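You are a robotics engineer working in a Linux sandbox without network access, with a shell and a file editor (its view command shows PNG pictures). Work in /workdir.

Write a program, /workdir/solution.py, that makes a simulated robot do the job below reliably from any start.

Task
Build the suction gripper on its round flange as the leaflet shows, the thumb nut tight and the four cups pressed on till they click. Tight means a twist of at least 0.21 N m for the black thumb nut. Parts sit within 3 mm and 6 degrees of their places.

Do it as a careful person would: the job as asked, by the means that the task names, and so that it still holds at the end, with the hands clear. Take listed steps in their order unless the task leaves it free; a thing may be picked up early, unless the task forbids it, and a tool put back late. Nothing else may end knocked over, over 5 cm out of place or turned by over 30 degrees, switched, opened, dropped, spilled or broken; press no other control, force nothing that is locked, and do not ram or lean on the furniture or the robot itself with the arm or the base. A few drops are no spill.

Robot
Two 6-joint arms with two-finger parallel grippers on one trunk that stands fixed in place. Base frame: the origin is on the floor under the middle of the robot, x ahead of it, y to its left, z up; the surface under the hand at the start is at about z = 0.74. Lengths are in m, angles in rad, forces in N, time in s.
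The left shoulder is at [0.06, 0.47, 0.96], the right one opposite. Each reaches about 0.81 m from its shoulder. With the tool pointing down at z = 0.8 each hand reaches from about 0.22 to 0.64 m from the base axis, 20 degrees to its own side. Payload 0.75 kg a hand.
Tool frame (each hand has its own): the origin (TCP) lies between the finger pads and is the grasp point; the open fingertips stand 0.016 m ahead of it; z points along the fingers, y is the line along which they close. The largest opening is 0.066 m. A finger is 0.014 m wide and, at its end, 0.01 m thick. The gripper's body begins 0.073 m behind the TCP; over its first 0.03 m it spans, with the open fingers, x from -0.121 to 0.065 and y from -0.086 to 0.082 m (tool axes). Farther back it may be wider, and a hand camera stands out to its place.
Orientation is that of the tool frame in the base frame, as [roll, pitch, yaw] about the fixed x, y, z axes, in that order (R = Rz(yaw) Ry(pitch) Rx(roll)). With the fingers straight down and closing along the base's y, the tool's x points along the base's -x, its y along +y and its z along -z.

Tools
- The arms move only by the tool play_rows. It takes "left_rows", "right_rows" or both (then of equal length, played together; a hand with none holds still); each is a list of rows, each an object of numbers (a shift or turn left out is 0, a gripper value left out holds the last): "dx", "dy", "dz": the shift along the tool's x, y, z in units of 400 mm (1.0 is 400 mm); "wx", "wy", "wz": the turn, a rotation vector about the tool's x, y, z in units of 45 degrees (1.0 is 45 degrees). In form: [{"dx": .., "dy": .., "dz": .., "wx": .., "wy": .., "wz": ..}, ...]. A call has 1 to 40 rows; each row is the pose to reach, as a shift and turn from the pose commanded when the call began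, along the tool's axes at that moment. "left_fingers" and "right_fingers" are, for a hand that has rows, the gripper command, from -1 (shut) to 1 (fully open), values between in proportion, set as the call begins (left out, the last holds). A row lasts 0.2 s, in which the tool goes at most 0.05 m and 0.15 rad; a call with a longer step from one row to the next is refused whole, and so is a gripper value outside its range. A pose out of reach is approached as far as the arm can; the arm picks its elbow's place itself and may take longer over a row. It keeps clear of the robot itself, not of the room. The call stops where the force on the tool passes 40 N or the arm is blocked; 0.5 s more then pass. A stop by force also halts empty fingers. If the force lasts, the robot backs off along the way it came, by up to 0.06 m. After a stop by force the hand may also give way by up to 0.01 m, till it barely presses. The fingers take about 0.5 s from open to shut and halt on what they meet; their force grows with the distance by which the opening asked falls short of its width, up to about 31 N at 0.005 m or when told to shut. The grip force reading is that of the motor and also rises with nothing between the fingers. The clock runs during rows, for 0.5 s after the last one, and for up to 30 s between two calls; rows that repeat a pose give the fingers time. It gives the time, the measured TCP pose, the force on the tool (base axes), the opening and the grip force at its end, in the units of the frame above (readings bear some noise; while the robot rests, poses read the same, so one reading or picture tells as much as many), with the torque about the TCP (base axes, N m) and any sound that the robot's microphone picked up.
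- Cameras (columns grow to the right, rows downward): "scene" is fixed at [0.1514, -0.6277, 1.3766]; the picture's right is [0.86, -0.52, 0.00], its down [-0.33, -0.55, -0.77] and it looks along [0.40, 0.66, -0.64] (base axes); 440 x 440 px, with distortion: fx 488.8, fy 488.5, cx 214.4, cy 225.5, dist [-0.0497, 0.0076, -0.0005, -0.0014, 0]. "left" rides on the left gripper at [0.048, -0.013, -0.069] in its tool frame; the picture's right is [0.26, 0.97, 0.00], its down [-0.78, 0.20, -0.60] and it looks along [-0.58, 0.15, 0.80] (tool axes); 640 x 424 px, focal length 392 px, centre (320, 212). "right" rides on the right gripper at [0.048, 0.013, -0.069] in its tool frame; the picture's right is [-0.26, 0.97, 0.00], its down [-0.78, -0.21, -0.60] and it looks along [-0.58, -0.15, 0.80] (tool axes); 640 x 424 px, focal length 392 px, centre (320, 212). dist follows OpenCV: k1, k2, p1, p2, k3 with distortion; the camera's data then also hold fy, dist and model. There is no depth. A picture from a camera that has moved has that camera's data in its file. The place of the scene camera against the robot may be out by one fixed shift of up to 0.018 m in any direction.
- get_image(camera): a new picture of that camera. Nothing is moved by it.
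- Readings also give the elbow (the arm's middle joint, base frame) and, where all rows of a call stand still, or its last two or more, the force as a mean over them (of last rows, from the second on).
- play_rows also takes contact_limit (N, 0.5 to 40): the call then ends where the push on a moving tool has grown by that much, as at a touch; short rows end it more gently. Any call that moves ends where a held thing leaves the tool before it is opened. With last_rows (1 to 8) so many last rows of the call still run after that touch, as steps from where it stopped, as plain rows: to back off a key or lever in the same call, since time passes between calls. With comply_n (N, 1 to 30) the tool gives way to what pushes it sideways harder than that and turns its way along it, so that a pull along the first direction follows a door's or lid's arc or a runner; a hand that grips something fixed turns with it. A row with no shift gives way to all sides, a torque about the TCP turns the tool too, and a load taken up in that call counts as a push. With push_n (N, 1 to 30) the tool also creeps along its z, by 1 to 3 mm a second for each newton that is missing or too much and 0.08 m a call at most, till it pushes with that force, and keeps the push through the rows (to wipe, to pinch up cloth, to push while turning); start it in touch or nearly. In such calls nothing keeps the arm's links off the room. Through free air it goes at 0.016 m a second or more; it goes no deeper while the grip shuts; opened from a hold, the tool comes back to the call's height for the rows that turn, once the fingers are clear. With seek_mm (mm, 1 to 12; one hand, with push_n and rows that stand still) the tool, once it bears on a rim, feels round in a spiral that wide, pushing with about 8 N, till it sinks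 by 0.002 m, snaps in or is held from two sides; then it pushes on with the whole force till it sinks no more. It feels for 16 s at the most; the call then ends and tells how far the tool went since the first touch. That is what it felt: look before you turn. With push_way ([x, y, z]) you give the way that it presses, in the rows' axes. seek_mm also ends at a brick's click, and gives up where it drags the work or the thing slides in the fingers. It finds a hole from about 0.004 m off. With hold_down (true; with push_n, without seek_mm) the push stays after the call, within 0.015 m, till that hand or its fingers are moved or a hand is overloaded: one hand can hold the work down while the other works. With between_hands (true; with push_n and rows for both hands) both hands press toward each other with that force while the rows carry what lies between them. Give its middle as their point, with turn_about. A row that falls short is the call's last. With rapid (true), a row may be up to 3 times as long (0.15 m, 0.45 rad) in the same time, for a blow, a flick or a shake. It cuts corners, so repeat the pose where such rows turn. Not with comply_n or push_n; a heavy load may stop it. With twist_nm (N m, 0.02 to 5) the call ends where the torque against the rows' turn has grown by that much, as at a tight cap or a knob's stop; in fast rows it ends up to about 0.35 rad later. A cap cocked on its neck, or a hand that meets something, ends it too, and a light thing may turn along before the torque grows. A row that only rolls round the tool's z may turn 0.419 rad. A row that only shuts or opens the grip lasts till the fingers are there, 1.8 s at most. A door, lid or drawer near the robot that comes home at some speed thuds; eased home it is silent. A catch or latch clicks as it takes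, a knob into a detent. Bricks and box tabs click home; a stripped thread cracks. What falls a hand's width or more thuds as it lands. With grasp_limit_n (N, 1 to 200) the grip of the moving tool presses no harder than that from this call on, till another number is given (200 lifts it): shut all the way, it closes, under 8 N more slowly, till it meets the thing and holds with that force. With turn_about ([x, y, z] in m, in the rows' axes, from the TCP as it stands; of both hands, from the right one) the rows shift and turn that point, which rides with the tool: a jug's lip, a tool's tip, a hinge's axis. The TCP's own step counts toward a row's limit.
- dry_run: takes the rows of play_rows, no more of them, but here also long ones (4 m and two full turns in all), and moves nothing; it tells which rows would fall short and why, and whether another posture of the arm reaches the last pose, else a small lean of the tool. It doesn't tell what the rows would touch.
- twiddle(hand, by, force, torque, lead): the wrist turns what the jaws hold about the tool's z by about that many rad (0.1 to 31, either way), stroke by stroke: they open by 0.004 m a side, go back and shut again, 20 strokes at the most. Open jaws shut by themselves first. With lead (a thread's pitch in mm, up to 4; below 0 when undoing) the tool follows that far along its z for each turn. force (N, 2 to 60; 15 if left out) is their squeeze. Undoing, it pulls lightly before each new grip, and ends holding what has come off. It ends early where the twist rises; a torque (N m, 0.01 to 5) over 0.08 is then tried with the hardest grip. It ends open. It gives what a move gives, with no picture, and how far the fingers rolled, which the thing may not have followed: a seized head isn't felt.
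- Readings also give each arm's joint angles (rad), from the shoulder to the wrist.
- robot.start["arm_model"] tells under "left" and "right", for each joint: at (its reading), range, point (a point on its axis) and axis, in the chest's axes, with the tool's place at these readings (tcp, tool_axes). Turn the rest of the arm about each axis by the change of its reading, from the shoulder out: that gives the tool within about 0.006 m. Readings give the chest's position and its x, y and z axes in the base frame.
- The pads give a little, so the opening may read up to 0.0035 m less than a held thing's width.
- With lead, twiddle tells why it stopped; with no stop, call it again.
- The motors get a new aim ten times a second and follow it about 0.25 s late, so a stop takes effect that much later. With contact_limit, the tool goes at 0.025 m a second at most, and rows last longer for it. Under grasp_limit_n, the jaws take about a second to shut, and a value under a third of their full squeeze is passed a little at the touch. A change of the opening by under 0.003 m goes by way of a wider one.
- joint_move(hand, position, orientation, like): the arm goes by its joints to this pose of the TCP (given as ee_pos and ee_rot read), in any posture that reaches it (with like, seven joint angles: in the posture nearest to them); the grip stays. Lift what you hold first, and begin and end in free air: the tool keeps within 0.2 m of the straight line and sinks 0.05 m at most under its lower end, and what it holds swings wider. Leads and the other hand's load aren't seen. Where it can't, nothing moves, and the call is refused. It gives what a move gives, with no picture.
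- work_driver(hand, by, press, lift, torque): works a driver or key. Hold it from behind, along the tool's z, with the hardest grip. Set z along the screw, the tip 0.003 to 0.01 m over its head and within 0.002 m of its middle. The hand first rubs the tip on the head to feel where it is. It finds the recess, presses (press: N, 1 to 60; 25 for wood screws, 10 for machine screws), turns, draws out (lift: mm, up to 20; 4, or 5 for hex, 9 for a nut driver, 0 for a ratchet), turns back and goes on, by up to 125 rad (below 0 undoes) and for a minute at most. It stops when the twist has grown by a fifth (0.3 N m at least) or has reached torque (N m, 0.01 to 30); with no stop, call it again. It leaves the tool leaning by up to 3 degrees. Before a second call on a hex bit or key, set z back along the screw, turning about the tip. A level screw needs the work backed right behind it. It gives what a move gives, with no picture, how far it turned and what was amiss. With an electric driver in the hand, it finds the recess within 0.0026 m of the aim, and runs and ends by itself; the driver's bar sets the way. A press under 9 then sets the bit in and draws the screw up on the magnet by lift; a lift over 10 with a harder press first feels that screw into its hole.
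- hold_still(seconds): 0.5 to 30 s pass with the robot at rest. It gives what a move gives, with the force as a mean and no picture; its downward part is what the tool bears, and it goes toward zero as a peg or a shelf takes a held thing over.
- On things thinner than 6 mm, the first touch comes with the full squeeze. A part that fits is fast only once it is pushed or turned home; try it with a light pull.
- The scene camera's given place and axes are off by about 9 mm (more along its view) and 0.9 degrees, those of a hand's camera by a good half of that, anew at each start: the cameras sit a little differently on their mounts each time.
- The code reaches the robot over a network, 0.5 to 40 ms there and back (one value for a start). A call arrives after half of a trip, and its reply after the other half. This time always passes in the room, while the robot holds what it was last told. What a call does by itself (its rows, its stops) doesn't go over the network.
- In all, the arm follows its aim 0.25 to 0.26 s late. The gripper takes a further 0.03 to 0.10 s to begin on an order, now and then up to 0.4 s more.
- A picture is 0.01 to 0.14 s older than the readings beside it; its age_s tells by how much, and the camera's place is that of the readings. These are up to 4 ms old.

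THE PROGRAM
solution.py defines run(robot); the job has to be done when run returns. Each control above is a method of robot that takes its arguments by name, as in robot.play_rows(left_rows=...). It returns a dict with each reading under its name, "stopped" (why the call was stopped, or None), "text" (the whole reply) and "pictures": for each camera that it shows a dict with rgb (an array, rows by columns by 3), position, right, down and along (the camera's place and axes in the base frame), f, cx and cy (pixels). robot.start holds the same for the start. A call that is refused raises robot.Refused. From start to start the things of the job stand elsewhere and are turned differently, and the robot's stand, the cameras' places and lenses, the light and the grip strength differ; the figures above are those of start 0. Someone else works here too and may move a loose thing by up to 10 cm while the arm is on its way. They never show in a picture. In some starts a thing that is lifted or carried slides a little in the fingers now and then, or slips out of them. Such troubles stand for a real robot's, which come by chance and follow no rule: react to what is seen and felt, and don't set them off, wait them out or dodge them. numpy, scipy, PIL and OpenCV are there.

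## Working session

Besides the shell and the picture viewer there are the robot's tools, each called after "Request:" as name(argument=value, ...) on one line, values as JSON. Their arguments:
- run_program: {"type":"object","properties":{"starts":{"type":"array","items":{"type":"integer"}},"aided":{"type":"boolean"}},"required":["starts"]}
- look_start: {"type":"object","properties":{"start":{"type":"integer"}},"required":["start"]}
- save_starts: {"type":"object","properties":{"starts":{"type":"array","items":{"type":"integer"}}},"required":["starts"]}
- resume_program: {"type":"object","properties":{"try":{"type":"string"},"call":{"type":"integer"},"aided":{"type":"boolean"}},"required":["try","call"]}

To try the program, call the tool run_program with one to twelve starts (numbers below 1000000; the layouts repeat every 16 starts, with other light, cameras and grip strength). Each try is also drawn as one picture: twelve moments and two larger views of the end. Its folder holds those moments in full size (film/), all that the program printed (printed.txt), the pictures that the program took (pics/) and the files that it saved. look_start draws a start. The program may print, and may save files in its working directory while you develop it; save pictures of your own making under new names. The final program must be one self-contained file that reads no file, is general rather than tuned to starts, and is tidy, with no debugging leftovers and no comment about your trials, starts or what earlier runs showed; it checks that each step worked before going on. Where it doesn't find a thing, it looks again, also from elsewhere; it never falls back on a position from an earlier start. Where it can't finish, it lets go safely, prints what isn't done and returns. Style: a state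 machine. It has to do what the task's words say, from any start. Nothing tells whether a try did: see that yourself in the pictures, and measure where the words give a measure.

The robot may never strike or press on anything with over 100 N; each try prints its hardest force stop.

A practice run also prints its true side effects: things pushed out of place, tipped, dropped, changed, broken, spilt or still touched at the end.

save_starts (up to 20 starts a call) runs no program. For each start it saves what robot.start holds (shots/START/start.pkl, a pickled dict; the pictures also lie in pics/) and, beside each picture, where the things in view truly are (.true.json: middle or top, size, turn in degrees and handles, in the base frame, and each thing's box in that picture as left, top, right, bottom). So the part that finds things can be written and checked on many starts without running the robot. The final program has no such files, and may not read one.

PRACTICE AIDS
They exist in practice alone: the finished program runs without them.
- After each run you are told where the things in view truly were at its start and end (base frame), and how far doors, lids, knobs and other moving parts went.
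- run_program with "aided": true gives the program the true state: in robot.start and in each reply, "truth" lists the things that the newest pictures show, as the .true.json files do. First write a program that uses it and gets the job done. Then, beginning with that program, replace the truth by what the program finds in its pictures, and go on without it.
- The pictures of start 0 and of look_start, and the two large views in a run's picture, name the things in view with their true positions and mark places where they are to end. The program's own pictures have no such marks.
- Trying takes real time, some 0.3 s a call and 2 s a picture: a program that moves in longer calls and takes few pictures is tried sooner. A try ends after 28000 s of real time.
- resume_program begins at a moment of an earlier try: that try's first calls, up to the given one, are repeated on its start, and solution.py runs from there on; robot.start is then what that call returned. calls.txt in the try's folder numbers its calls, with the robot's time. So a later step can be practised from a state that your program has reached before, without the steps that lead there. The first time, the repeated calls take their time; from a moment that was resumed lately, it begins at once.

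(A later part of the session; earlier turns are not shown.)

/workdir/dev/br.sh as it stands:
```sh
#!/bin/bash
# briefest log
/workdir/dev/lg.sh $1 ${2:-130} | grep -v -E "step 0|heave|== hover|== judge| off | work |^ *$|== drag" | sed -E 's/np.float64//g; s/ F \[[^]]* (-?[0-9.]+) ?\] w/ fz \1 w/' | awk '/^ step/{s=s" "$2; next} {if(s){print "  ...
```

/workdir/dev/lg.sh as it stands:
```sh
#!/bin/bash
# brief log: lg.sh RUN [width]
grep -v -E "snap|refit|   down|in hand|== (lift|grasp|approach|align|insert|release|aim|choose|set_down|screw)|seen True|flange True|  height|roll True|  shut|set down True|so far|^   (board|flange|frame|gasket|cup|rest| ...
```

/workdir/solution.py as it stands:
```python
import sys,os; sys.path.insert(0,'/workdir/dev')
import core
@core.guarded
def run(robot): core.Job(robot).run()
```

Request:
run_program(starts=[80,83,85,86,87,88,89,90,91,92,93,94])

```text
start 80: the program ran to its end; ended at 1122 s after 689 calls; force stops 0; side effects: none; picture: runs/027_start80/film.png
truly, at the start (base frame, m): gripper flange middle [0.464, 0.042, 0.777], turned -102.0 degrees; dowel pin middle [0.417, -0.292, 0.755], turned -21.0 degrees; dowel pin middle [0.367, 0.148, 0.755], turned -88.0 degrees; red gasket middle [0.277, -0.048, 0.742], turned 83.0 degrees; blue cup frame middle [0.497, 0.248, 0.758], turned 140.0 degrees; thick washer middle [0.314, -0.261, 0.742], turned 4.0 degrees; black thumb nut middle [0.361, 0.089, 0.747], turned 141.0 degrees; orange suction cup middle [0.292, -0.131, 0.754], turned 72.0 degrees; orange suction cup middle [0.632, -0.185, 0.754], turned 180.0 degrees; orange suction cup middle [0.314, -0.192, 0.754], turned -63.0 degrees; orange suction cup middle [0.364, -0.026, 0.754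], turned -50.0 degrees; wooden rest block middle [0.325, 0.2, 0.747], turned -90.0 degrees; wooden parts board middle [0.435, -0.175, 0.749], turned -90.0 degrees; red mushroom head middle [0.345, 0.56, 0.754], turned -90.0 degrees; white fuse middle [0.47, 0.573, 0.765], turned -90.0 degrees
truly, at the end (base frame, m): gripper flange middle [0.276, 0.064, 0.777], turned 154.0 degrees; dowel pin middle [0.252, 0.076, 0.783], turned 150.0 degrees; dowel pin middle [0.3, 0.053, 0.783], turned 79.0 degrees; red gasket middle [0.276, 0.065, 0.784], turned 154.0 degrees; blue cup frame middle [0.276, 0.064, 0.804], turned -26.0 degrees; thick washer middle [0.275, 0.064, 0.8], turned 67.0 degrees; black thumb nut middle [0.276, 0.064, 0.809], turned 73.0 degrees; orange suction cup middle [0.31, 0.009, 0.826], turned -16.0 degrees; orange suction cup middle [0.241, 0.118, 0.826], turned -133.0 degrees; orange suction cup middle [0.211, 0.057, 0.826], turned 156.0 degrees; orange suction cup middle [0.34, 0.07, 0.826], turned -74.0 degrees; new element middle [0.395, -0.59, 0.767], turned -90.0 degrees; wooden rest block middle [0.325, 0.2, 0.747], turned -90.0 degrees; wooden parts board middle [0.435, -0.175, 0.749], turned -90.0 degrees; clear relay middle [0.545, 0.585, 0.766], turned -90.0 degrees; dark parts rack middle [0.505, 0.635, 0.75], turned -90.0 degrees
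The suction gripper is built.

start 83: the program ran to its end; ended at 1090 s after 663 calls; force stops 0; side effects: none; picture: runs/027_start83/film.png
truly, at the start (base frame, m): gripper flange middle [0.404, 0.001, 0.777], turned -177.0 degrees; dowel pin middle [0.382, -0.104, 0.755], turned -137.0 degrees; dowel pin middle [0.589, -0.25, 0.755], turned 22.0 degrees; red gasket middle [0.338, 0.144, 0.751], turned -100.0 degrees; blue cup frame middle [0.503, 0.241, 0.758], turned -11.0 degrees; thick washer middle [0.402, -0.246, 0.742], turned 174.0 degrees; black thumb nut middle [0.533, -0.062, 0.747], turned 109.0 degrees; orange suction cup middle [0.439, 0.111, 0.754], turned -55.0 degrees; orange suction cup middle [0.541, 0.001, 0.754], turned -153.0 degrees; orange suction cup middle [0.511, 0.118, 0.754], turned 31.0 degrees; orange suction cup middle [0.338, -0.172, 0.754], turned -159.0 degrees; wooden parts board middle [0.485, -0.225, 0.749], turned -90.0 degrees; wooden rest block middle [0.371, 0.15, 0.747], turned -88.0 degrees
truly, at the end (base frame, m): gripper flange middle [0.367, 0.042, 0.777], turned 88.0 degrees; dowel pin middle [0.366, 0.015, 0.783], turned 145.0 degrees; dowel pin middle [0.368, 0.068, 0.783], turned -56.0 degrees; red gasket middle [0.367, 0.042, 0.784], turned 88.0 degrees; blue cup frame middle [0.366, 0.041, 0.804], turned -92.0 degrees; black thumb nut middle [0.367, 0.042, 0.809], turned 45.0 degrees; orange suction cup middle [0.334, 0.097, 0.826], turned -95.0 degrees; orange suction cup middle [0.399, -0.015, 0.826], turned -116.0 degrees; orange suction cup middle [0.402, 0.095, 0.826], turned -49.0 degrees; orange suction cup middle [0.331, -0.012, 0.826], turned 164.0 degrees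; wooden rest block middle [0.371, 0.15, 0.747], turned -88.0 degrees; wooden parts board middle [0.485, -0.225, 0.749], turned -90.0 degrees; new element middle [0.445, -0.64, 0.767], turned -90.0 degrees; dark parts rack middle [0.555, 0.585, 0.75], turned -90.0 degrees
The suction gripper is built.

start 85: the program ran to its end; ended at 1019 s after 642 calls; force stops 0; side effects: none; picture: runs/027_start85/film.png
truly, at the start (base frame, m): gripper flange middle [0.518, -0.06, 0.777], turned -108.0 degrees; dowel pin middle [0.256, -0.041, 0.755], turned -92.0 degrees; dowel pin middle [0.369, -0.063, 0.755], turned -111.0 degrees; red gasket middle [0.323, 0.197, 0.742], turned -13.0 degrees; blue cup frame middle [0.539, 0.142, 0.758], turned 38.0 degrees; thick washer middle [0.392, -0.414, 0.742], turned 61.0 degrees; black thumb nut middle [0.407, 0.0, 0.747], turned -123.0 degrees; orange suction cup middle [0.503, -0.308, 0.762], turned -83.0 degrees; orange suction cup middle [0.268, -0.187, 0.754], turned -127.0 degrees; orange suction cup middle [0.343, -0.21, 0.754], turned -124.0 degrees; orange suction cup middle [0.318, -0.109, 0.754], turned 148.0 degrees; wooden rest block middle [0.325, 0.1, 0.747], turned -90.0 degrees; wooden parts board middle [0.459, -0.245, 0.749], turned -90.0 degrees
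truly, at the end (base frame, m): gripper flange middle [0.304, 0.01, 0.777], turned -132.0 degrees; dowel pin middle [0.322, 0.03, 0.783], turned 132.0 degrees; dowel pin middle [0.285, -0.01, 0.783], turned -84.0 degrees; red gasket middle [0.303, 0.01, 0.784], turned -133.0 degrees; blue cup frame middle [0.304, 0.011, 0.804], turned -132.0 degrees; black thumb nut middle [0.304, 0.01, 0.809], turned 165.0 degrees; orange suction cup middle [0.316, 0.074, 0.826], turned -103.0 degrees; orange suction cup middle [0.366, 0.028, 0.826], turned 129.0 degrees; orange suction cup middle [0.242, -0.007, 0.826], turned 38.0 degrees; orange suction cup middle [0.292, -0.053, 0.826], turned 95.0 degrees; wooden parts board middle [0.459, -0.245, 0.749], turned -90.0 degrees; dark parts rack middle [0.505, 0.535, 0.75], turned -90.0 degrees; wooden rest block middle [0.325, 0.1, 0.747], turned -90.0 degrees
The suction gripper is built.

start 86: the program ran to its end; ended at 1483 s after 876 calls; force stops 0; side effects: none; picture: runs/027_start86/film.png
truly, at the start (base frame, m): gripper flange middle [0.541, 0.206, 0.777], turned 13.0 degrees; dowel pin middle [0.389, 0.094, 0.755], turned -127.0 degrees; dowel pin middle [0.419, 0.003, 0.755], turned 134.0 degrees; red gasket middle [0.297, 0.267, 0.742], turned 6.0 degrees; blue cup frame middle [0.554, 0.009, 0.758], turned -31.0 degrees; thick washer middle [0.553, -0.172, 0.742], turned 5.0 degrees; black thumb nut middle [0.305, -0.158, 0.747], turned 154.0 degrees; orange suction cup middle [0.428, -0.164, 0.762], turned 93.0 degrees; orange suction cup middle [0.293, -0.255, 0.754], turned -33.0 degrees; orange suction cup middle [0.376, -0.031, 0.754], turned 60.0 degrees; orange suction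 cup middle [0.404, -0.048, 0.76], turned 4.0 degrees; wooden parts board middle [0.426, -0.193, 0.749], turned -85.0 degrees; wooden rest block middle [0.325, 0.2, 0.747], turned -90.0 degrees
truly, at the end (base frame, m): gripper flange middle [0.492, 0.222, 0.777], turned -90.0 degrees; dowel pin middle [0.492, 0.249, 0.783], turned 65.0 degrees; dowel pin middle [0.492, 0.195, 0.783], turned 104.0 degrees; red gasket middle [0.493, 0.222, 0.784], turned -90.0 degrees; blue cup frame middle [0.492, 0.222, 0.804], turned 90.0 degrees; black thumb nut middle [0.492, 0.221, 0.809], turned -49.0 degrees; orange suction cup middle [0.459, 0.277, 0.826], turned 10.0 degrees; orange suction cup middle [0.527, 0.277, 0.826], turned -68.0 degrees; orange suction cup middle [0.458, 0.167, 0.826], turned 4.0 degrees; orange suction cup middle [0.526, 0.167, 0.826], turned 2.0 degrees; new element middle [0.395, -0.59, 0.767], turned -90.0 degrees; wooden rest block middle [0.325, 0.2, 0.747], turned -90.0 degrees; white fuse middle [0.47, 0.573, 0.765], turned -90.0 degrees; wooden parts board middle [0.426, -0.193, 0.749], turned -85.0 degrees; white fuse middle [0.47, 0.613, 0.765], turned -90.0 degrees; clear relay middle [0.545, 0.585, 0.766], turned -90.0 degrees
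The suction gripper is built.

start 87: the program ran to its end; ended at 1102 s after 661 calls; force stops 0; side effects: none; picture: runs/027_start87/film.png
truly, at the start (base frame, m): gripper flange middle [0.435, 0.165, 0.777], turned -120.0 degrees; dowel pin middle [0.414, 0.071, 0.755], turned 80.0 degrees; dowel pin middle [0.508, -0.124, 0.763], turned -15.0 degrees; red gasket middle [0.361, 0.396, 0.742], turned 30.0 degrees; blue cup frame middle [0.519, 0.355, 0.758], turned -149.0 degrees; thick washer middle [0.386, -0.153, 0.742], turned 45.0 degrees; black thumb nut middle [0.32, 0.089, 0.747], turned 102.0 degrees; orange suction cup middle [0.63, -0.106, 0.754], turned 20.0 degrees; orange suction cup middle [0.309, 0.01, 0.754], turned 72.0 degrees; orange suction cup middle [0.326, -0.106, 0.754], turned -36.0 degrees; orange suction cup middle [0.577, 0.196, 0.754], turned 129.0 degrees; wooden parts board middle [0.451, -0.078, 0.749], turned -83.0 degrees; red mushroom head middle [0.395, 0.66, 0.754], turned -90.0 degrees; white fuse middle [0.52, 0.673, 0.765], turned -90.0 degrees
truly, at the end (base frame, m): gripper flange middle [0.432, 0.168, 0.777], turned -175.0 degrees; dowel pin middle [0.458, 0.171, 0.783], turned -51.0 degrees; dowel pin middle [0.405, 0.165, 0.783], turned -33.0 degrees; red gasket middle [0.431, 0.168, 0.784], turned -176.0 degrees; blue cup frame middle [0.431, 0.168, 0.804], turned 5.0 degrees; thick washer middle [0.431, 0.168, 0.8], turned 24.0 degrees; black thumb nut middle [0.432, 0.168, 0.809], turned -17.0 degrees; orange suction cup middle [0.489, 0.139, 0.826], turned 110.0 degrees; orange suction cup middle [0.38, 0.128, 0.826], turned -3.0 degrees; orange suction cup middle [0.483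, 0.207, 0.826], turned -58.0 degrees; orange suction cup middle [0.373, 0.196, 0.826], turned 29.0 degrees; wooden rest block middle [0.375, 0.3, 0.747], turned -90.0 degrees; new element middle [0.445, -0.49, 0.767], turned -90.0 degrees; clogged element middle [0.485, -0.64, 0.799], turned -90.0 degrees; red mushroom head middle [0.395, 0.66, 0.754], turned -90.0 degrees; orange lamp lens middle [0.36, 0.73, 0.751], turned -90.0 degrees
The suction gripper is built.

start 88: the program ran to its end; ended at 1093 s after 679 calls; force stops 0; side effects: none; picture: runs/027_start88/film.png
truly, at the start (base frame, m): gripper flange middle [0.423, 0.058, 0.777], turned -171.0 degrees; dowel pin middle [0.341, -0.214, 0.755], turned -119.0 degrees; dowel pin middle [0.32, 0.161, 0.755], turned 102.0 degrees; red gasket middle [0.617, 0.185, 0.742], turned 159.0 degrees; blue cup frame middle [0.497, 0.314, 0.758], turned -103.0 degrees; thick washer middle [0.509, -0.282, 0.742], turned -63.0 degrees; black thumb nut middle [0.322, 0.117, 0.747], turned -120.0 degrees; orange suction cup middle [0.318, 0.281, 0.754], turned -162.0 degrees; orange suction cup middle [0.618, -0.244, 0.754], turned 179.0 degrees; orange suction cup middle [0.558, 0.028, 0.754], turned -70.0 degrees; orange suction cup middle [0.544, 0.105, 0.754], turned -20.0 degrees; wooden rest block middle [0.375, 0.25, 0.747], turned -90.0 degrees; wooden parts board middle [0.485, -0.125, 0.749], turned -90.0 degrees
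truly, at the end (base frame, m): gripper flange middle [0.432, 0.126, 0.777], turned 66.0 degrees; dowel pin middle [0.421, 0.101, 0.783], turned 72.0 degrees; dowel pin middle [0.443, 0.15, 0.783], turned -171.0 degrees; red gasket middle [0.432, 0.125, 0.784], turned 66.0 degrees; blue cup frame middle [0.432, 0.125, 0.804], turned -116.0 degrees; black thumb nut middle [0.432, 0.126, 0.809], turned -88.0 degrees; orange suction cup middle [0.377, 0.091, 0.826], turned 59.0 degrees; orange suction cup middle [0.438, 0.061, 0.826], turned -125.0 degrees; orange suction cup middle [0.425, 0.19, 0.826], turned -112.0 degrees; orange suction cup middle [0.486, 0.16, 0.826], turned -75.0 degrees; wooden rest block middle [0.375, 0.25, 0.747], turned -90.0 degrees; new element middle [0.445, -0.54, 0.767], turned -90.0 degrees; clogged element middle [0.485, -0.69, 0.799], turned -90.0 degrees; wooden parts board middle [0.485, -0.125, 0.749], turned -90.0 degrees; clear relay middle [0.595, 0.635, 0.766], turned -90.0 degrees
The suction gripper is built.

start 89: the program ran to its end; ended at 1322 s after 821 calls; force stops 0; side effects: none; picture: runs/027_start89/film.png
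truly, at the start (base frame, m): gripper flange middle [0.389, -0.047, 0.777], turned -91.0 degrees; dowel pin middle [0.526, -0.408, 0.755], turned 162.0 degrees; dowel pin middle [0.326, 0.048, 0.755], turned -141.0 degrees; red gasket middle [0.397, 0.056, 0.742], turned -160.0 degrees; blue cup frame middle [0.533, 0.03, 0.758], turned -165.0 degrees; thick washer middle [0.279, -0.183, 0.742], turned -116.0 degrees; black thumb nut middle [0.286, -0.102, 0.747], turned 81.0 degrees; orange suction cup middle [0.297, -0.011, 0.754], turned -141.0 degrees; orange suction cup middle [0.575, -0.155, 0.754], turned 12.0 degrees; orange suction cup middle [0.317, -0.316, 0.754], turned -43.0 degrees; orange suction cup middle [0.586, -0.245, 0.754], turned 120.0 degrees; wooden rest block middle [0.325, 0.1, 0.747], turned -90.0 degrees; wooden parts board middle [0.435, -0.275, 0.749], turned -90.0 degrees
truly, at the end (base frame, m): gripper flange middle [0.436, 0.173, 0.777], turned -43.0 degrees; dowel pin middle [0.455, 0.154, 0.783], turned -100.0 degrees; dowel pin middle [0.416, 0.191, 0.783], turned -86.0 degrees; red gasket middle [0.435, 0.172, 0.784], turned 137.0 degrees; blue cup frame middle [0.434, 0.173, 0.804], turned 136.0 degrees; black thumb nut middle [0.436, 0.173, 0.809], turned 96.0 degrees; orange suction cup middle [0.371, 0.186, 0.826], turned 91.0 degrees; orange suction cup middle [0.498, 0.159, 0.826], turned 75.0 degrees; orange suction cup middle [0.418, 0.235, 0.826], turned 61.0 degrees; orange suction cup middle [0.451, 0.11, 0.826], turned -163.0 degrees; red mushroom head middle [0.345, 0.46, 0.754], turned -90.0 degrees; orange lamp lens middle [0.31, 0.53, 0.751], turned -90.0 degrees; grey fuse cap middle [0.38, 0.53, 0.754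], turned -90.0 degrees; wooden parts board middle [0.435, -0.275, 0.749], turned -90.0 degrees; clear relay middle [0.545, 0.485, 0.766], turned -90.0 degrees; dark parts rack middle [0.505, 0.535, 0.75], turned -90.0 degrees
The suction gripper is built.

start 90: the program ran to its end; ended at 1294 s after 751 calls; force stops 0; side effects: none; picture: runs/027_start90/film.png
truly, at the start (base frame, m): gripper flange middle [0.372, 0.171, 0.777], turned -179.0 degrees; dowel pin middle [0.481, -0.029, 0.763], turned -157.0 degrees; dowel pin middle [0.428, -0.194, 0.763], turned -172.0 degrees; red gasket middle [0.381, 0.386, 0.742], turned -58.0 degrees; blue cup frame middle [0.543, 0.352, 0.758], turned 141.0 degrees; thick washer middle [0.379, 0.084, 0.742], turned 113.0 degrees; black thumb nut middle [0.292, -0.178, 0.747], turned -37.0 degrees; orange suction cup middle [0.383, 0.283, 0.754], turned 175.0 degrees; orange suction cup middle [0.28, -0.032, 0.754], turned 71.0 degrees; orange suction cup middle [0.297, 0.082, 0.754], turned 14.0 degrees; orange suction cup middle [0.545, 0.125, 0.754], turned -74.0 degrees; wooden rest block middle [0.325, 0.3, 0.747], turned -90.0 degrees; wooden parts board middle [0.421, -0.099, 0.749], turned -91.0 degrees; gripper leaflet middle [0.771, 0.131, 0.873], turned -83.0 degrees
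truly, at the end (base frame, m): gripper flange middle [0.37, 0.172, 0.777], turned 117.0 degrees; dowel pin middle [0.357, 0.196, 0.783], turned -150.0 degrees; dowel pin middle [0.382, 0.148, 0.783], turned -140.0 degrees; red gasket middle [0.37, 0.173, 0.784], turned 117.0 degrees; blue cup frame middle [0.369, 0.171, 0.804], turned -63.0 degrees; black thumb nut middle [0.37, 0.172, 0.809], turned 153.0 degrees; orange suction cup middle [0.364, 0.107, 0.826], turned 133.0 degrees; orange suction cup middle [0.374, 0.236, 0.826], turned -93.0 degrees; orange suction cup middle [0.425, 0.138, 0.826], turned 165.0 degrees; orange suction cup middle [0.314, 0.205, 0.826], turned 148.0 degrees; new element middle [0.395, -0.49, 0.767], turned -90.0 degrees; wooden rest block middle [0.325, 0.3, 0.747], turned -90.0 degrees; clogged element middle [0.435, -0.64, 0.799], turned -90.0 degrees; red mushroom head middle [0.345, 0.66, 0.754], turned -90.0 degrees; white fuse middle [0.47, 0.673, 0.765], turned -90.0 degrees; wooden parts board middle [0.421, -0.099, 0.749], turned -91.0 degrees
The suction gripper is built.

start 91: the program ran to its end; ended at 1351 s after 777 calls; force stops 0; side effects: none; picture: runs/027_start91/film.png
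truly, at the start (base frame, m): gripper flange middle [0.239, 0.049, 0.777], turned 83.0 degrees; red gasket middle [0.27, 0.209, 0.752], turned -90.0 degrees; blue cup frame middle [0.408, 0.174, 0.758], turned -69.0 degrees; thick washer middle [0.449, -0.367, 0.742], turned 28.0 degrees; black thumb nut middle [0.557, -0.108, 0.747], turned -29.0 degrees; orange suction cup middle [0.262, -0.237, 0.754], turned -46.0 degrees; orange suction cup middle [0.376, -0.08, 0.754], turned -46.0 degrees; orange suction cup middle [0.409, 0.059, 0.754], turned -171.0 degrees; orange suction cup middle [0.381, 0.001, 0.754], turned 171.0 degrees; wooden parts board middle [0.385, -0.225, 0.749], turned -90.0 degrees; wooden rest block middle [0.238, 0.185, 0.747], turned -110.0 degrees; gripper leaflet middle [0.716, 0.014, 0.873], turned -88.0 degrees
truly, at the end (base frame, m): gripper flange middle [0.284, 0.01, 0.777], turned -70.0 degrees; dowel pin middle [0.274, 0.035, 0.783], turned -136.0 degrees; dowel pin middle [0.293, -0.015, 0.783], turned 123.0 degrees; red gasket middle [0.283, 0.01, 0.784], turned 111.0 degrees; blue cup frame middle [0.283, 0.009, 0.804], turned -69.0 degrees; black thumb nut middle [0.284, 0.01, 0.809], turned -142.0 degrees; orange suction cup middle [0.335, -0.03, 0.826], turned 158.0 degrees; orange suction cup middle [0.271, -0.054, 0.826], turned -101.0 degrees; orange suction cup middle [0.295, 0.073, 0.826], turned -98.0 degrees; orange suction cup middle [0.232, 0.048, 0.826], turned 102.0 degrees; red mushroom head middle [0.295, 0.51, 0.754], turned -90.0 degrees; orange lamp lens middle [0.26, 0.58, 0.751], turned -90.0 degrees; wooden parts board middle [0.385, -0.225, 0.749], turned -90.0 degrees; clear relay middle [0.495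, 0.535, 0.766], turned -90.0 degrees; new element middle [0.345, -0.64, 0.767], turned -90.0 degrees; wooden rest block middle [0.236, 0.184, 0.747], turned -107.0 degrees
The suction gripper is built.

start 92: the program ran to its end; ended at 1026 s after 618 calls; force stops 0; side effects: none; picture: runs/027_start92/film.png
truly, at the start (base frame, m): gripper flange middle [0.534, 0.337, 0.777], turned 159.0 degrees; dowel pin middle [0.325, -0.157, 0.755], turned -13.0 degrees; dowel pin middle [0.461, -0.059, 0.763], turned -41.0 degrees; red gasket middle [0.415, 0.157, 0.742], turned 38.0 degrees; blue cup frame middle [0.569, 0.182, 0.758], turned 80.0 degrees; thick washer middle [0.307, -0.009, 0.742], turned -151.0 degrees; black thumb nut middle [0.496, 0.051, 0.747], turned -100.0 degrees; orange suction cup middle [0.351, 0.067, 0.754], turned -96.0 degrees; orange suction cup middle [0.437, 0.042, 0.754], turned -35.0 degrees; orange suction cup middle [0.582, 0.023, 0.754], turned -101.0 degrees; orange suction cup middle [0.414, -0.04, 0.762], turned 67.0 degrees; wooden parts board middle [0.462, -0.12, 0.749], turned -95.0 degrees; wooden rest block middle [0.375, 0.25, 0.747], turned -90.0 degrees; red mushroom head middle [0.395, 0.61, 0.754], turned -90.0 degrees; white fuse middle [0.52, 0.623, 0.765], turned -90.0 degrees; clear relay middle [0.595, 0.635, 0.766], turned -90.0 degrees
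truly, at the end (base frame, m): gripper flange middle [0.534, 0.332, 0.777], turned 89.0 degrees; dowel pin middle [0.533, 0.305, 0.783], turned -149.0 degrees; dowel pin middle [0.534, 0.359, 0.783], turned -103.0 degrees; red gasket middle [0.533, 0.331, 0.784], turned 88.0 degrees; blue cup frame middle [0.534, 0.332, 0.804], turned 89.0 degrees; black thumb nut middle [0.534, 0.332, 0.809], turned 127.0 degrees; orange suction cup middle [0.501, 0.388, 0.826], turned 92.0 degrees; orange suction cup middle [0.569, 0.386, 0.826], turned 65.0 degrees; orange suction cup middle [0.567, 0.276, 0.826], turned -29.0 degrees; orange suction cup middle [0.499, 0.278, 0.826], turned -23.0 degrees; wooden rest block middle [0.375, 0.25, 0.747], turned -90.0 degrees; new element middle [0.445, -0.54, 0.767], turned -90.0 degrees; red mushroom head middle [0.395, 0.61, 0.754], turned -90.0 degrees; orange lamp lens middle [0.36, 0.68, 0.751], turned -90.0 degrees; white fuse middle [0.52, 0.623, 0.765], turned -90.0 degrees; clogged element middle [0.485, -0.69, 0.799], turned -90.0 degrees
The suction gripper is built.

start 93: the program ran to its end; ended at 1385 s after 869 calls; force stops 0; side effects: none; picture: runs/027_start93/film.png
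truly, at the start (base frame, m): gripper flange middle [0.455, -0.01, 0.777], turned -90.0 degrees; dowel pin middle [0.362, -0.074, 0.755], turned -78.0 degrees; dowel pin middle [0.579, -0.095, 0.755], turned -23.0 degrees; red gasket middle [0.347, 0.014, 0.742], turned -15.0 degrees; blue cup frame middle [0.489, 0.165, 0.758], turned 84.0 degrees; thick washer middle [0.49, -0.09, 0.742], turned -93.0 degrees; black thumb nut middle [0.309, -0.287, 0.747], turned -99.0 degrees; orange suction cup middle [0.559, -0.027, 0.754], turned -152.0 degrees; orange suction cup middle [0.457, -0.306, 0.762], turned -41.0 degrees; orange suction cup middle [0.572, -0.332, 0.754], turned -98.0 degrees; orange suction cup middle [0.596, -0.244, 0.754], turned -129.0 degrees; wooden rest block middle [0.375, 0.15, 0.747], turned -90.0 degrees; wooden parts board middle [0.447, -0.243, 0.749], turned -104.0 degrees
truly, at the end (base frame, m): gripper flange middle [0.382, 0.239, 0.777], turned -34.0 degrees; dowel pin middle [0.359, 0.254, 0.783], turned -52.0 degrees; dowel pin middle [0.404, 0.224, 0.783], turned 87.0 degrees; red gasket middle [0.382, 0.239, 0.784], turned 146.0 degrees; blue cup frame middle [0.382, 0.238, 0.804], turned -34.0 degrees; black thumb nut middle [0.382, 0.239, 0.809], turned 77.0 degrees; orange suction cup middle [0.318, 0.24, 0.826], turned 75.0 degrees; orange suction cup middle [0.447, 0.236, 0.826], turned -155.0 degrees; orange suction cup middle [0.409, 0.18, 0.826], turned -16.0 degrees; orange suction cup middle [0.355, 0.297, 0.826], turned 22.0 degrees; red mushroom head middle [0.395, 0.51, 0.754], turned -90.0 degrees; orange lamp lens middle [0.36, 0.58, 0.751], turned -90.0 degrees; grey fuse cap middle [0.43, 0.58, 0.754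], turned -90.0 degrees; wooden parts board middle [0.447, -0.243, 0.749], turned -104.0 degrees; white fuse middle [0.52, 0.523, 0.765], turned -90.0 degrees; wooden rest block middle [0.375, 0.15, 0.747], turned -90.0 degrees
The suction gripper is built.

start 94: the program ran to its end; ended at 1170 s after 687 calls; force stops 0; side effects: none; picture: runs/027_start94/film.png
truly, at the start (base frame, m): gripper flange middle [0.402, 0.155, 0.777], turned -12.0 degrees; dowel pin middle [0.496, 0.157, 0.755], turned -103.0 degrees; red gasket middle [0.285, 0.134, 0.742], turned -55.0 degrees; blue cup frame middle [0.442, 0.313, 0.758], turned -15.0 degrees; thick washer middle [0.292, 0.025, 0.742], turned -159.0 degrees; orange suction cup middle [0.305, 0.23, 0.754], turned 77.0 degrees; orange suction cup middle [0.355, -0.06, 0.753], turned 34.0 degrees; orange suction cup middle [0.527, 0.066, 0.754], turned 6.0 degrees; wooden parts board middle [0.431, -0.08, 0.749], turned -93.0 degrees; wooden rest block middle [0.325, 0.3, 0.747], turned -90.0 degrees; gripper leaflet middle [0.692, 0.143, 0.873], turned -99.0 degrees
truly, at the end (base frame, m): gripper flange middle [0.434, 0.212, 0.777], turned -76.0 degrees; dowel pin middle [0.428, 0.238, 0.783], turned -97.0 degrees; dowel pin middle [0.441, 0.186, 0.783], turned 110.0 degrees; red gasket middle [0.434, 0.212, 0.784], turned -76.0 degrees; blue cup frame middle [0.434, 0.212, 0.804], turned -76.0 degrees; thick washer middle [0.434, 0.212, 0.8], turned 96.0 degrees; black thumb nut middle [0.434, 0.212, 0.809], turned 119.0 degrees; orange suction cup middle [0.453, 0.273, 0.826], turned -42.0 degrees; orange suction cup middle [0.387, 0.257, 0.826], turned -73.0 degrees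; orange suction cup middle [0.414, 0.15, 0.826], turned 110.0 degrees; orange suction cup middle [0.48, 0.166, 0.826], turned -54.0 degrees; new element middle [0.395, -0.49, 0.767], turned -90.0 degrees; wooden rest block middle [0.325, 0.3, 0.747], turned -90.0 degrees; clogged element middle [0.435, -0.64, 0.799], turned -90.0 degrees; red mushroom head middle [0.345, 0.66, 0.754], turned -90.0 degrees; white fuse middle [0.47, 0.673, 0.765], turned -90.0 degrees
The suction gripper is built.
```

```bash
cd /workdir; cat > dev/odd.sh <<'EOF'
#!/bin/bash
# only what is out of the ordinary
for d in /workdir/runs/$1_start*; do r=$(basename $d); echo "#### $r $(grep -o 'heard: [a-z ]*' $d/replies.txt | sort | uniq -c | tr -s ' \n' ' ')"
/workdir/dev/br.sh $r 140 | grep -v -E "CHECK \[\('(pin|gasket|frame|washer|cup)', \(-?[01]\.[0-9]\)\)|CHECK \[\('nut', \(7|errand none|== (survey|finish|inspect|leave|tighten)|aside|stalls 1( 2)?$|drag \[" | awk '/^ errand/{e=$0; n=1; if($0~/cost [1-9][0-9]/){print; n=0}; next} /TIGHT/{printf "%s\n",$0; next} {if(n){print e; n=0}; print}'; done
EOF
chmod +x dev/odd.sh; dev/odd.sh 027
```

```text
#### 027_start80  4 heard: snap 
 errand l flange (467,49) cost 13.7 take 2.2 lean 22 open 16 slant 22 -> [275. 70.] 0
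 errand l frame (497,256) cost 0.2 take 0.2 lean 0 open 15 slant 0 -> seat
 seen False [0. 0. 0.] sup 0.00
== find 247 t 381
 found frame [406.3 247.5 757.6] lean 0
 TIGHT 0.34 0.08
#### 027_start83  4 heard: snap 
 errand l flange (399,3) cost 11.0 take 1.9 lean 15 open 16 slant 14 -> [365. 40.] 0
 TIGHT 0.3 0.65
 errand l cup (536,4) cost 7.1 take 4.2 lean 37 open 16 slant 37 -> seat
 flange False [0. 0. 0. 0.] sup 0.19
#### 027_start85  4 heard: snap 
 errand r flange (516,-56) cost 11.0 take 2.6 lean 22 open 16 slant 22 -> [305. 10.] 0
 TIGHT 0.37 0.36
#### 027_start86  4 heard: snap 
 errand l frame (554,9) cost 9.6 take 4.4 lean 37 open 15 slant 37 -> [405. 90.] 0
 seen False [0. 0. 0.] sup -0.05
== find 206 t 311
 found frame [579. 92.7 757.7] lean 0
 TIGHT 0.38 0.17
 errand r cup (404,-48) cost 14.6 take 3.4 lean 29 open 16 slant 119 -> [305. 0.] 100
 seen False [0. 0. 0.] sup 0.00
== find 727 t 1178
 found cup [394.1 -50.7 754.8] lean 180
 errand l cup (394,-50) cost 18.9 take 6.0 lean 45 open 16 slant 135 -> [405. 90.] 100
 set down False [0. 0. 0.] sup 0.01
== find 763 t 1244
 found cup [396.1 90.2 752.4] lean 72
 errand l cup (396,90) cost 12.3 take 1.2 lean 14 open 0 slant 0 -> shove [ 10. -39. 0.]
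== shove 774 t 1293
 shove [-1. 0.8 -0.7] fz 1.8 w0.1
 shove [-1.3 0.1 -1.1] fz 0.9 w0.1
 shove [-0.4 0.3 0.4] fz 0.8 w0.1
 shove [-0.5 0.4 0.9] fz 1.4 w0.1
== find 785 t 1307
 found cup [389.1 60.7 753.4] lean 69
 errand l cup (389,60) cost 32.6 take 7.9 lean 16 open 10 slant 59 -> [365. 90.] 100
== find 818 t 1373
 found cup [371.2 92.4 752.7] lean 69
#### 027_start87  4 heard: snap 
 TIGHT 0.39 0.38
 errand r cup (629,-103) cost 11.1 take 4.9 lean 37 open 16 slant 37 -> [335. -10.] 0
#### 027_start88  4 heard: snap 
 errand l gasket (611,189) cost 3.8 take 2.1 lean 22 open 16 slant 22 -> seat
 seen False [0. 0. 0.] sup -0.00
== find 186 t 300
 found gasket [532.5 183.4 742.2] lean 0
 TIGHT 0.36 0.12
 errand l cup (554,32) cost 10.4 take 7.5 lean 37 open 16 slant 37 -> seat
#### 027_start89  4 heard: snap 
 errand l flange (392,-49) cost 12.4 take 2.6 lean 30 open 16 slant 29 -> [445. 170.] 0
 errand l frame (537,27) cost 13.3 take 1.4 lean 15 open 15 slant 14 -> [425. 20.] 0
 errand l frame (425,20) cost 2.9 take 2.4 lean 14 open 15 slant 14 -> seat
   stalls 1 1 2 3 4 1 2 3 4
 TIGHT 0.36 -0.27
#### 027_start90  4 heard: snap 1 heard: thud 
 errand l gasket (373,390) cost 0.3 take 0.3 lean 0 open 16 slant 0 -> seat
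== recover 160 t 289
 slipped fz 1.3 w0.0
 CHECK [('gasket', inf)]
 CHECK [('gasket', inf)]
== find 176 t 322
 found gasket [367.1 227.3 751.3] lean 33
 errand l gasket (367,227) cost 16.4 take 1.8 lean 0 open 0 slant 0 -> shove [39. 10. 0.]
== shove 186 t 356
 shove [ 0.3 0.5 -0.1] fz 1.4 w0.0
 shove [ 0.5 -0. 0.3] fz 0.8 w0.0
 shove [-0.1 0.4 0.5] fz 0.6 w0.0
 shove [0. 0.7 0.1] fz 1.1 w0.0
== find 197 t 370
 found gasket [372.3 232.1 749.7] lean 26
 errand l gasket (372,232) cost 33.7 take 1.6 lean 0 open 0 slant 0 -> shove [-40. 0. 0.]
== shove 208 t 409
 shove [-1.1 -1. 0.6] fz -1. w0.1
 shove [-0.6 -0.5 -0. ] fz -2.3 w0.1
 shove [-0.2 0.4 -0. ] fz -2.2 w0.1
 shove [0.1 0.1 0.1] fz -1.3 w0.1
== find 219 t 423
 found gasket [343.4 245.2 747.2] lean 17
 errand l gasket (343,245) cost 17.5 take 0.2 lean 0 open 0 slant 0 -> shove [39. 10. 0.]
== shove 229 t 449
 shove [ 0.2 -0. 0.2] fz 0.9 w0.0
 shove [0.6 0.5 0.5] fz 1. w0.0
 shove [-1.3 -0.6 0.4] fz 0.6 w0.0
 shove [ 0.6 -0.6 -0.3] fz 0.9 w0.0
== find 240 t 463
 found gasket [371. 251.8 742.1] lean 0
 errand l gasket (371,251) cost 15.6 take 8.2 lean 37 open 6 slant 37 -> [495. 230.] 0
 errand r nut (289,-174) cost 3.2 take 0.2 lean 7 open 16 slant 7 -> [315. 20.] 0
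 seen False [0. 0. 0.] sup -0.01
== find 418 t 703
 found nut [ 298.6 -116. 747.7] lean 0
 TIGHT 0.35 0.21
#### 027_start91  4 heard: snap 
 errand l gasket (261,209) cost 14.7 take 3.9 lean 0 open 0 slant 0 -> shove [35. 20. 0.]
== shove 199 t 330
 shove [0.1 0.8 0.1] fz 0.3 w0.0
 shove [ 2.8 -0.1 1.9] fz -0.1 w0.0
 shove [ 1. -0.1 1.2] fz 0.5 w0.0
 shove [0.3 0.5 1.1] fz 1. w0.0
== find 210 t 345
 found gasket [269.8 213.3 742.1] lean 0
 errand l gasket (269,213) cost 33.6 take 0.8 lean 0 open 0 slant 0 -> shove [ 0. 40. 0.]
== shove 220 t 387
 shove [ 1.6 -0.6 0.3] fz -1.6 w0.1
 shove [-1.2 2. 0.3] fz -2.9 w0.1
 shove [ 0.4 -0. 1. ] fz -1.1 w0.1
 shove [ 1.4 -1.3 0.3] fz -1.4 w0.1
== find 231 t 402
 found gasket [273.7 243.1 742.2] lean 0
 errand l gasket (273,243) cost 27.2 take 0.2 lean 0 open 0 slant 0 -> shove [-20. 35. 0.]
== shove 241 t 450
 shove [-0.3 2.5 0.2] fz -1.2 w0.1
 shove [ 1.1 -0.7 0. ] fz -1.8 w0.1
 shove [ 0.8 -1. -0. ] fz -1.6 w0.1
 shove [ 1.1 -1.5 0.1] fz -1. w0.1
== find 252 t 464
 gone frame
 found frame [493.3 188. 757.9] lean 0
 found gasket [263.3 250.4 742.3] lean 0
 errand l gasket (263,250) cost 28.6 take 1.6 lean 0 open 0 slant 0 -> shove [-10. 39. 0.]
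== shove 262 t 509
 shove [ 2.9 -0.5 -0.1] fz -2. w0.0
 shove [ 0.3 -0.1 -0.3] fz -1.9 w0.0
 shove [-2.7 -0.3 -0.1] fz -1.5 w0.0
 shove [-0.8 1.2 -0.3] fz -1.1 w0.0
== find 273 t 524
 found gasket [254.2 261.1 742.3] lean 0
 TIGHT 0.36 0.15
#### 027_start92  4 heard: snap 
 TIGHT 0.34 -0.16
#### 027_start93  4 heard: snap 
 errand l flange (461,-12) cost 17.6 take 3.5 lean 29 open 16 slant 29 -> [385. 240.] 0
 TIGHT 0.43 0.45
 errand r cup (565,-29) cost 10.1 take 4.3 lean 37 open 16 slant 37 -> [355. 0.] 0
#### 027_start94  4 heard: snap 1 heard: thud 
 TIGHT 0.35 -0.02
 errand r cup (352,-62) cost 26.2 take 0.8 lean 10 open 16 slant 59 -> [305. 0.] 100
== find 556 t 930
 found cup [307.1 9. 752.8] lean 72
 errand l cup (304,0) cost 0.2 take 0.2 lean 0 open 16 slant 0 -> seat
 flight stopped : the held thing left the tool fz -1.3 w0.0
== recover 608 t 1032
 slipped fz -1.3 w0.0
== find 612 t 1037
 found cup [303.1 6.7 753.2] lean 69
```

```bash
cd /workdir && python3 dev/build.py /workdir/solution.py && cp solution.py built_028.py && grep -n -E "dev|log\(|FORCE|keep\(" solution.py | head
```

```text
unused: []
undefined: set()
2407 lines
375:    return np.log(rgb[..., ::2] / rgb[..., 1:2])
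```

Request:
run_program(starts=[97,98,100,111])

```text
start 97: the program ran to its end; ended at 1101 s after 663 calls; force stops 0; side effects: none; picture: runs/028_start97/film.png
truly, at the start (base frame, m): gripper flange middle [0.35, 0.138, 0.777], turned -151.0 degrees; dowel pin middle [0.28, -0.025, 0.755], turned 33.0 degrees; dowel pin middle [0.425, -0.236, 0.755], turned -7.0 degrees; red gasket middle [0.534, 0.171, 0.751], turned 33.0 degrees; blue cup frame middle [0.465, 0.301, 0.758], turned -169.0 degrees; thick washer middle [0.372, -0.191, 0.742], turned 148.0 degrees; black thumb nut middle [0.507, 0.142, 0.747], turned -157.0 degrees; orange suction cup middle [0.314, -0.148, 0.754], turned 121.0 degrees; orange suction cup middle [0.54, 0.031, 0.754], turned 135.0 degrees; orange suction cup middle [0.454, 0.099, 0.754], turned 86.0 degrees; orange suction cup middle [0.563, -0.147, 0.754], turned 167.0 degrees; wooden parts board middle [0.435, -0.075, 0.749], turned -90.0 degrees; wooden rest block middle [0.325, 0.3, 0.747], turned -90.0 degrees; gripper leaflet middle [0.741, 0.15, 0.873], turned -93.0 degrees
truly, at the end (base frame, m): gripper flange middle [0.353, 0.139, 0.777], turned 139.0 degrees; dowel pin middle [0.333, 0.157, 0.783], turned -54.0 degrees; dowel pin middle [0.373, 0.122, 0.783], turned 16.0 degrees; red gasket middle [0.353, 0.139, 0.784], turned -41.0 degrees; blue cup frame middle [0.352, 0.139, 0.804], turned 139.0 degrees; black thumb nut middle [0.353, 0.139, 0.809], turned 157.0 degrees; orange suction cup middle [0.372, 0.077, 0.826], turned 29.0 degrees; orange suction cup middle [0.333, 0.201, 0.826], turned -170.0 degrees; orange suction cup middle [0.288, 0.149, 0.826], turned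 -116.0 degrees; orange suction cup middle [0.416, 0.129, 0.826], turned -170.0 degrees; new element middle [0.395, -0.49, 0.767], turned -90.0 degrees; wooden rest block middle [0.325, 0.3, 0.747], turned -90.0 degrees; clogged element middle [0.435, -0.64, 0.799], turned -90.0 degrees; white fuse middle [0.47, 0.673, 0.765], turned -90.0 degrees; white fuse middle [0.47, 0.713, 0.765], turned -90.0 degrees; wooden parts board middle [0.435, -0.075, 0.749], turned -90.0 degrees
The suction gripper is built.

start 98: the program ran to its end; ended at 967 s after 590 calls; force stops 0; side effects: none; picture: runs/028_start98/film.png
truly, at the start (base frame, m): gripper flange middle [0.368, 0.046, 0.777], turned 32.0 degrees; dowel pin middle [0.247, 0.043, 0.755], turned -23.0 degrees; dowel pin middle [0.332, 0.138, 0.755], turned 18.0 degrees; red gasket middle [0.306, 0.281, 0.742], turned 72.0 degrees; blue cup frame middle [0.473, 0.257, 0.758], turned 18.0 degrees; thick washer middle [0.518, 0.087, 0.742], turned -165.0 degrees; black thumb nut middle [0.293, -0.271, 0.747], turned -96.0 degrees; orange suction cup middle [0.372, -0.347, 0.754], turned -77.0 degrees; orange suction cup middle [0.449, -0.332, 0.754], turned 84.0 degrees; orange suction cup middle [0.553, -0.181, 0.754], turned 131.0 degrees; orange suction cup middle [0.54, 0.03, 0.754], turned -111.0 degrees; wooden rest block middle [0.325, 0.2, 0.747], turned -90.0 degrees; wooden parts board middle [0.435, -0.175, 0.749], turned -90.0 degrees; gripper leaflet middle [0.708, -0.004, 0.873], turned -94.0 degrees
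truly, at the end (base frame, m): gripper flange middle [0.367, 0.047, 0.777], turned -12.0 degrees; dowel pin middle [0.393, 0.042, 0.783], turned 112.0 degrees; dowel pin middle [0.341, 0.052, 0.783], turned 0.0 degrees; red gasket middle [0.366, 0.046, 0.784], turned 168.0 degrees; blue cup frame middle [0.366, 0.047, 0.804], turned -11.0 degrees; black thumb nut middle [0.367, 0.047, 0.809], turned 78.0 degrees; orange suction cup middle [0.414, 0.003, 0.826], turned -170.0 degrees; orange suction cup middle [0.306, 0.024, 0.826], turned -3.0 degrees; orange suction cup middle [0.319, 0.091, 0.826], turned -169.0 degrees; orange suction cup middle [0.427, 0.069, 0.826], turned -72.0 degrees; red mushroom head middle [0.345, 0.56, 0.754], turned -90.0 degrees; new element middle [0.395, -0.59, 0.767], turned -90.0 degrees; wooden rest block middle [0.325, 0.2, 0.747], turned -90.0 degrees; white fuse middle [0.47, 0.573, 0.765], turned -90.0 degrees; orange lamp lens middle [0.31, 0.63, 0.751], turned -90.0 degrees; grey fuse cap middle [0.38, 0.63, 0.754], turned -90.0 degrees
The suction gripper is built.

start 100: the program ran to its end; ended at 1079 s after 664 calls; force stops 0; side effects: none; picture: runs/028_start100/film.png
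truly, at the start (base frame, m): gripper flange middle [0.382, -0.002, 0.777], turned -90.0 degrees; dowel pin middle [0.278, -0.249, 0.755], turned 175.0 degrees; dowel pin middle [0.46, 0.083, 0.755], turned 147.0 degrees; red gasket middle [0.596, -0.042, 0.742], turned 72.0 degrees; blue cup frame middle [0.513, 0.212, 0.758], turned 95.0 degrees; thick washer middle [0.322, -0.148, 0.742], turned 133.0 degrees; black thumb nut middle [0.34, -0.222, 0.747], turned -171.0 degrees; orange suction cup middle [0.414, 0.126, 0.754], turned -110.0 degrees; orange suction cup middle [0.594, -0.143, 0.754], turned -93.0 degrees; orange suction cup middle [0.348, 0.104, 0.754], turned 27.0 degrees; orange suction cup middle [0.62, -0.233, 0.754], turned -93.0 degrees; wooden parts board middle [0.435, -0.175, 0.749], turned -90.0 degrees; wooden rest block middle [0.325, 0.2, 0.747], turned -90.0 degrees
truly, at the end (base frame, m): gripper flange middle [0.29, 0.005, 0.777], turned 147.0 degrees; dowel pin middle [0.267, 0.019, 0.783], turned -67.0 degrees; dowel pin middle [0.312, -0.01, 0.783], turned 34.0 degrees; red gasket middle [0.289, 0.004, 0.784], turned 148.0 degrees; blue cup frame middle [0.29, 0.005, 0.804], turned -32.0 degrees; black thumb nut middle [0.29, 0.005, 0.809], turned -101.0 degrees; orange suction cup middle [0.262, 0.063, 0.826], turned 116.0 degrees; orange suction cup middle [0.355, 0.004, 0.826], turned -110.0 degrees; orange suction cup middle [0.225, 0.005, 0.826], turned -95.0 degrees; orange suction cup middle [0.318, -0.054, 0.826], turned -138.0 degrees; new element middle [0.395, -0.59, 0.767], turned -90.0 degrees; wooden rest block middle [0.325, 0.2, 0.747], turned -90.0 degrees; wooden parts board middle [0.435, -0.175, 0.749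], turned -90.0 degrees; clogged element middle [0.435, -0.74, 0.799], turned -90.0 degrees
The suction gripper is built.

start 111: the program ran to its end; ended at 1227 s after 760 calls; force stops 0; side effects: none; picture: runs/028_start111/film.png
truly, at the start (base frame, m): gripper flange middle [0.552, 0.065, 0.777], turned -172.0 degrees; dowel pin middle [0.42, 0.112, 0.755], turned -50.0 degrees; red gasket middle [0.297, -0.019, 0.742], turned -140.0 degrees; blue cup frame middle [0.563, 0.327, 0.758], turned 166.0 degrees; thick washer middle [0.347, -0.187, 0.742], turned 158.0 degrees; black thumb nut middle [0.463, 0.191, 0.747], turned -109.0 degrees; orange suction cup middle [0.369, -0.249, 0.754], turned 161.0 degrees; orange suction cup middle [0.566, -0.096, 0.754], turned -100.0 degrees; orange suction cup middle [0.36, 0.058, 0.754], turned 77.0 degrees; orange suction cup middle [0.482, -0.297, 0.754], turned -180.0 degrees; wooden parts board middle [0.435, -0.125, 0.749], turned -90.0 degrees; wooden rest block middle [0.325, 0.25, 0.747], turned -90.0 degrees
truly, at the end (base frame, m): gripper flange middle [0.406, 0.33, 0.777], turned -166.0 degrees; dowel pin middle [0.379, 0.324, 0.783], turned -19.0 degrees; dowel pin middle [0.432, 0.336, 0.783], turned 56.0 degrees; red gasket middle [0.407, 0.329, 0.784], turned 14.0 degrees; blue cup frame middle [0.406, 0.33, 0.804], turned -166.0 degrees; black thumb nut middle [0.406, 0.33, 0.809], turned 49.0 degrees; orange suction cup middle [0.345, 0.349, 0.826], turned -149.0 degrees; orange suction cup middle [0.451, 0.376, 0.826], turned -94.0 degrees; orange suction cup middle [0.362, 0.283, 0.826], turned -67.0 degrees; orange suction cup middle [0.468, 0.31, 0.826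], turned -127.0 degrees; new element middle [0.395, -0.54, 0.767], turned -90.0 degrees; wooden rest block middle [0.325, 0.25, 0.747], turned -90.0 degrees; red mushroom head middle [0.345, 0.61, 0.754], turned -90.0 degrees; white fuse middle [0.47, 0.623, 0.765], turned -90.0 degrees; orange lamp lens middle [0.31, 0.68, 0.751], turned -90.0 degrees; grey fuse cap middle [0.38, 0.68, 0.754], turned -90.0 degrees
The suction gripper is built.
```

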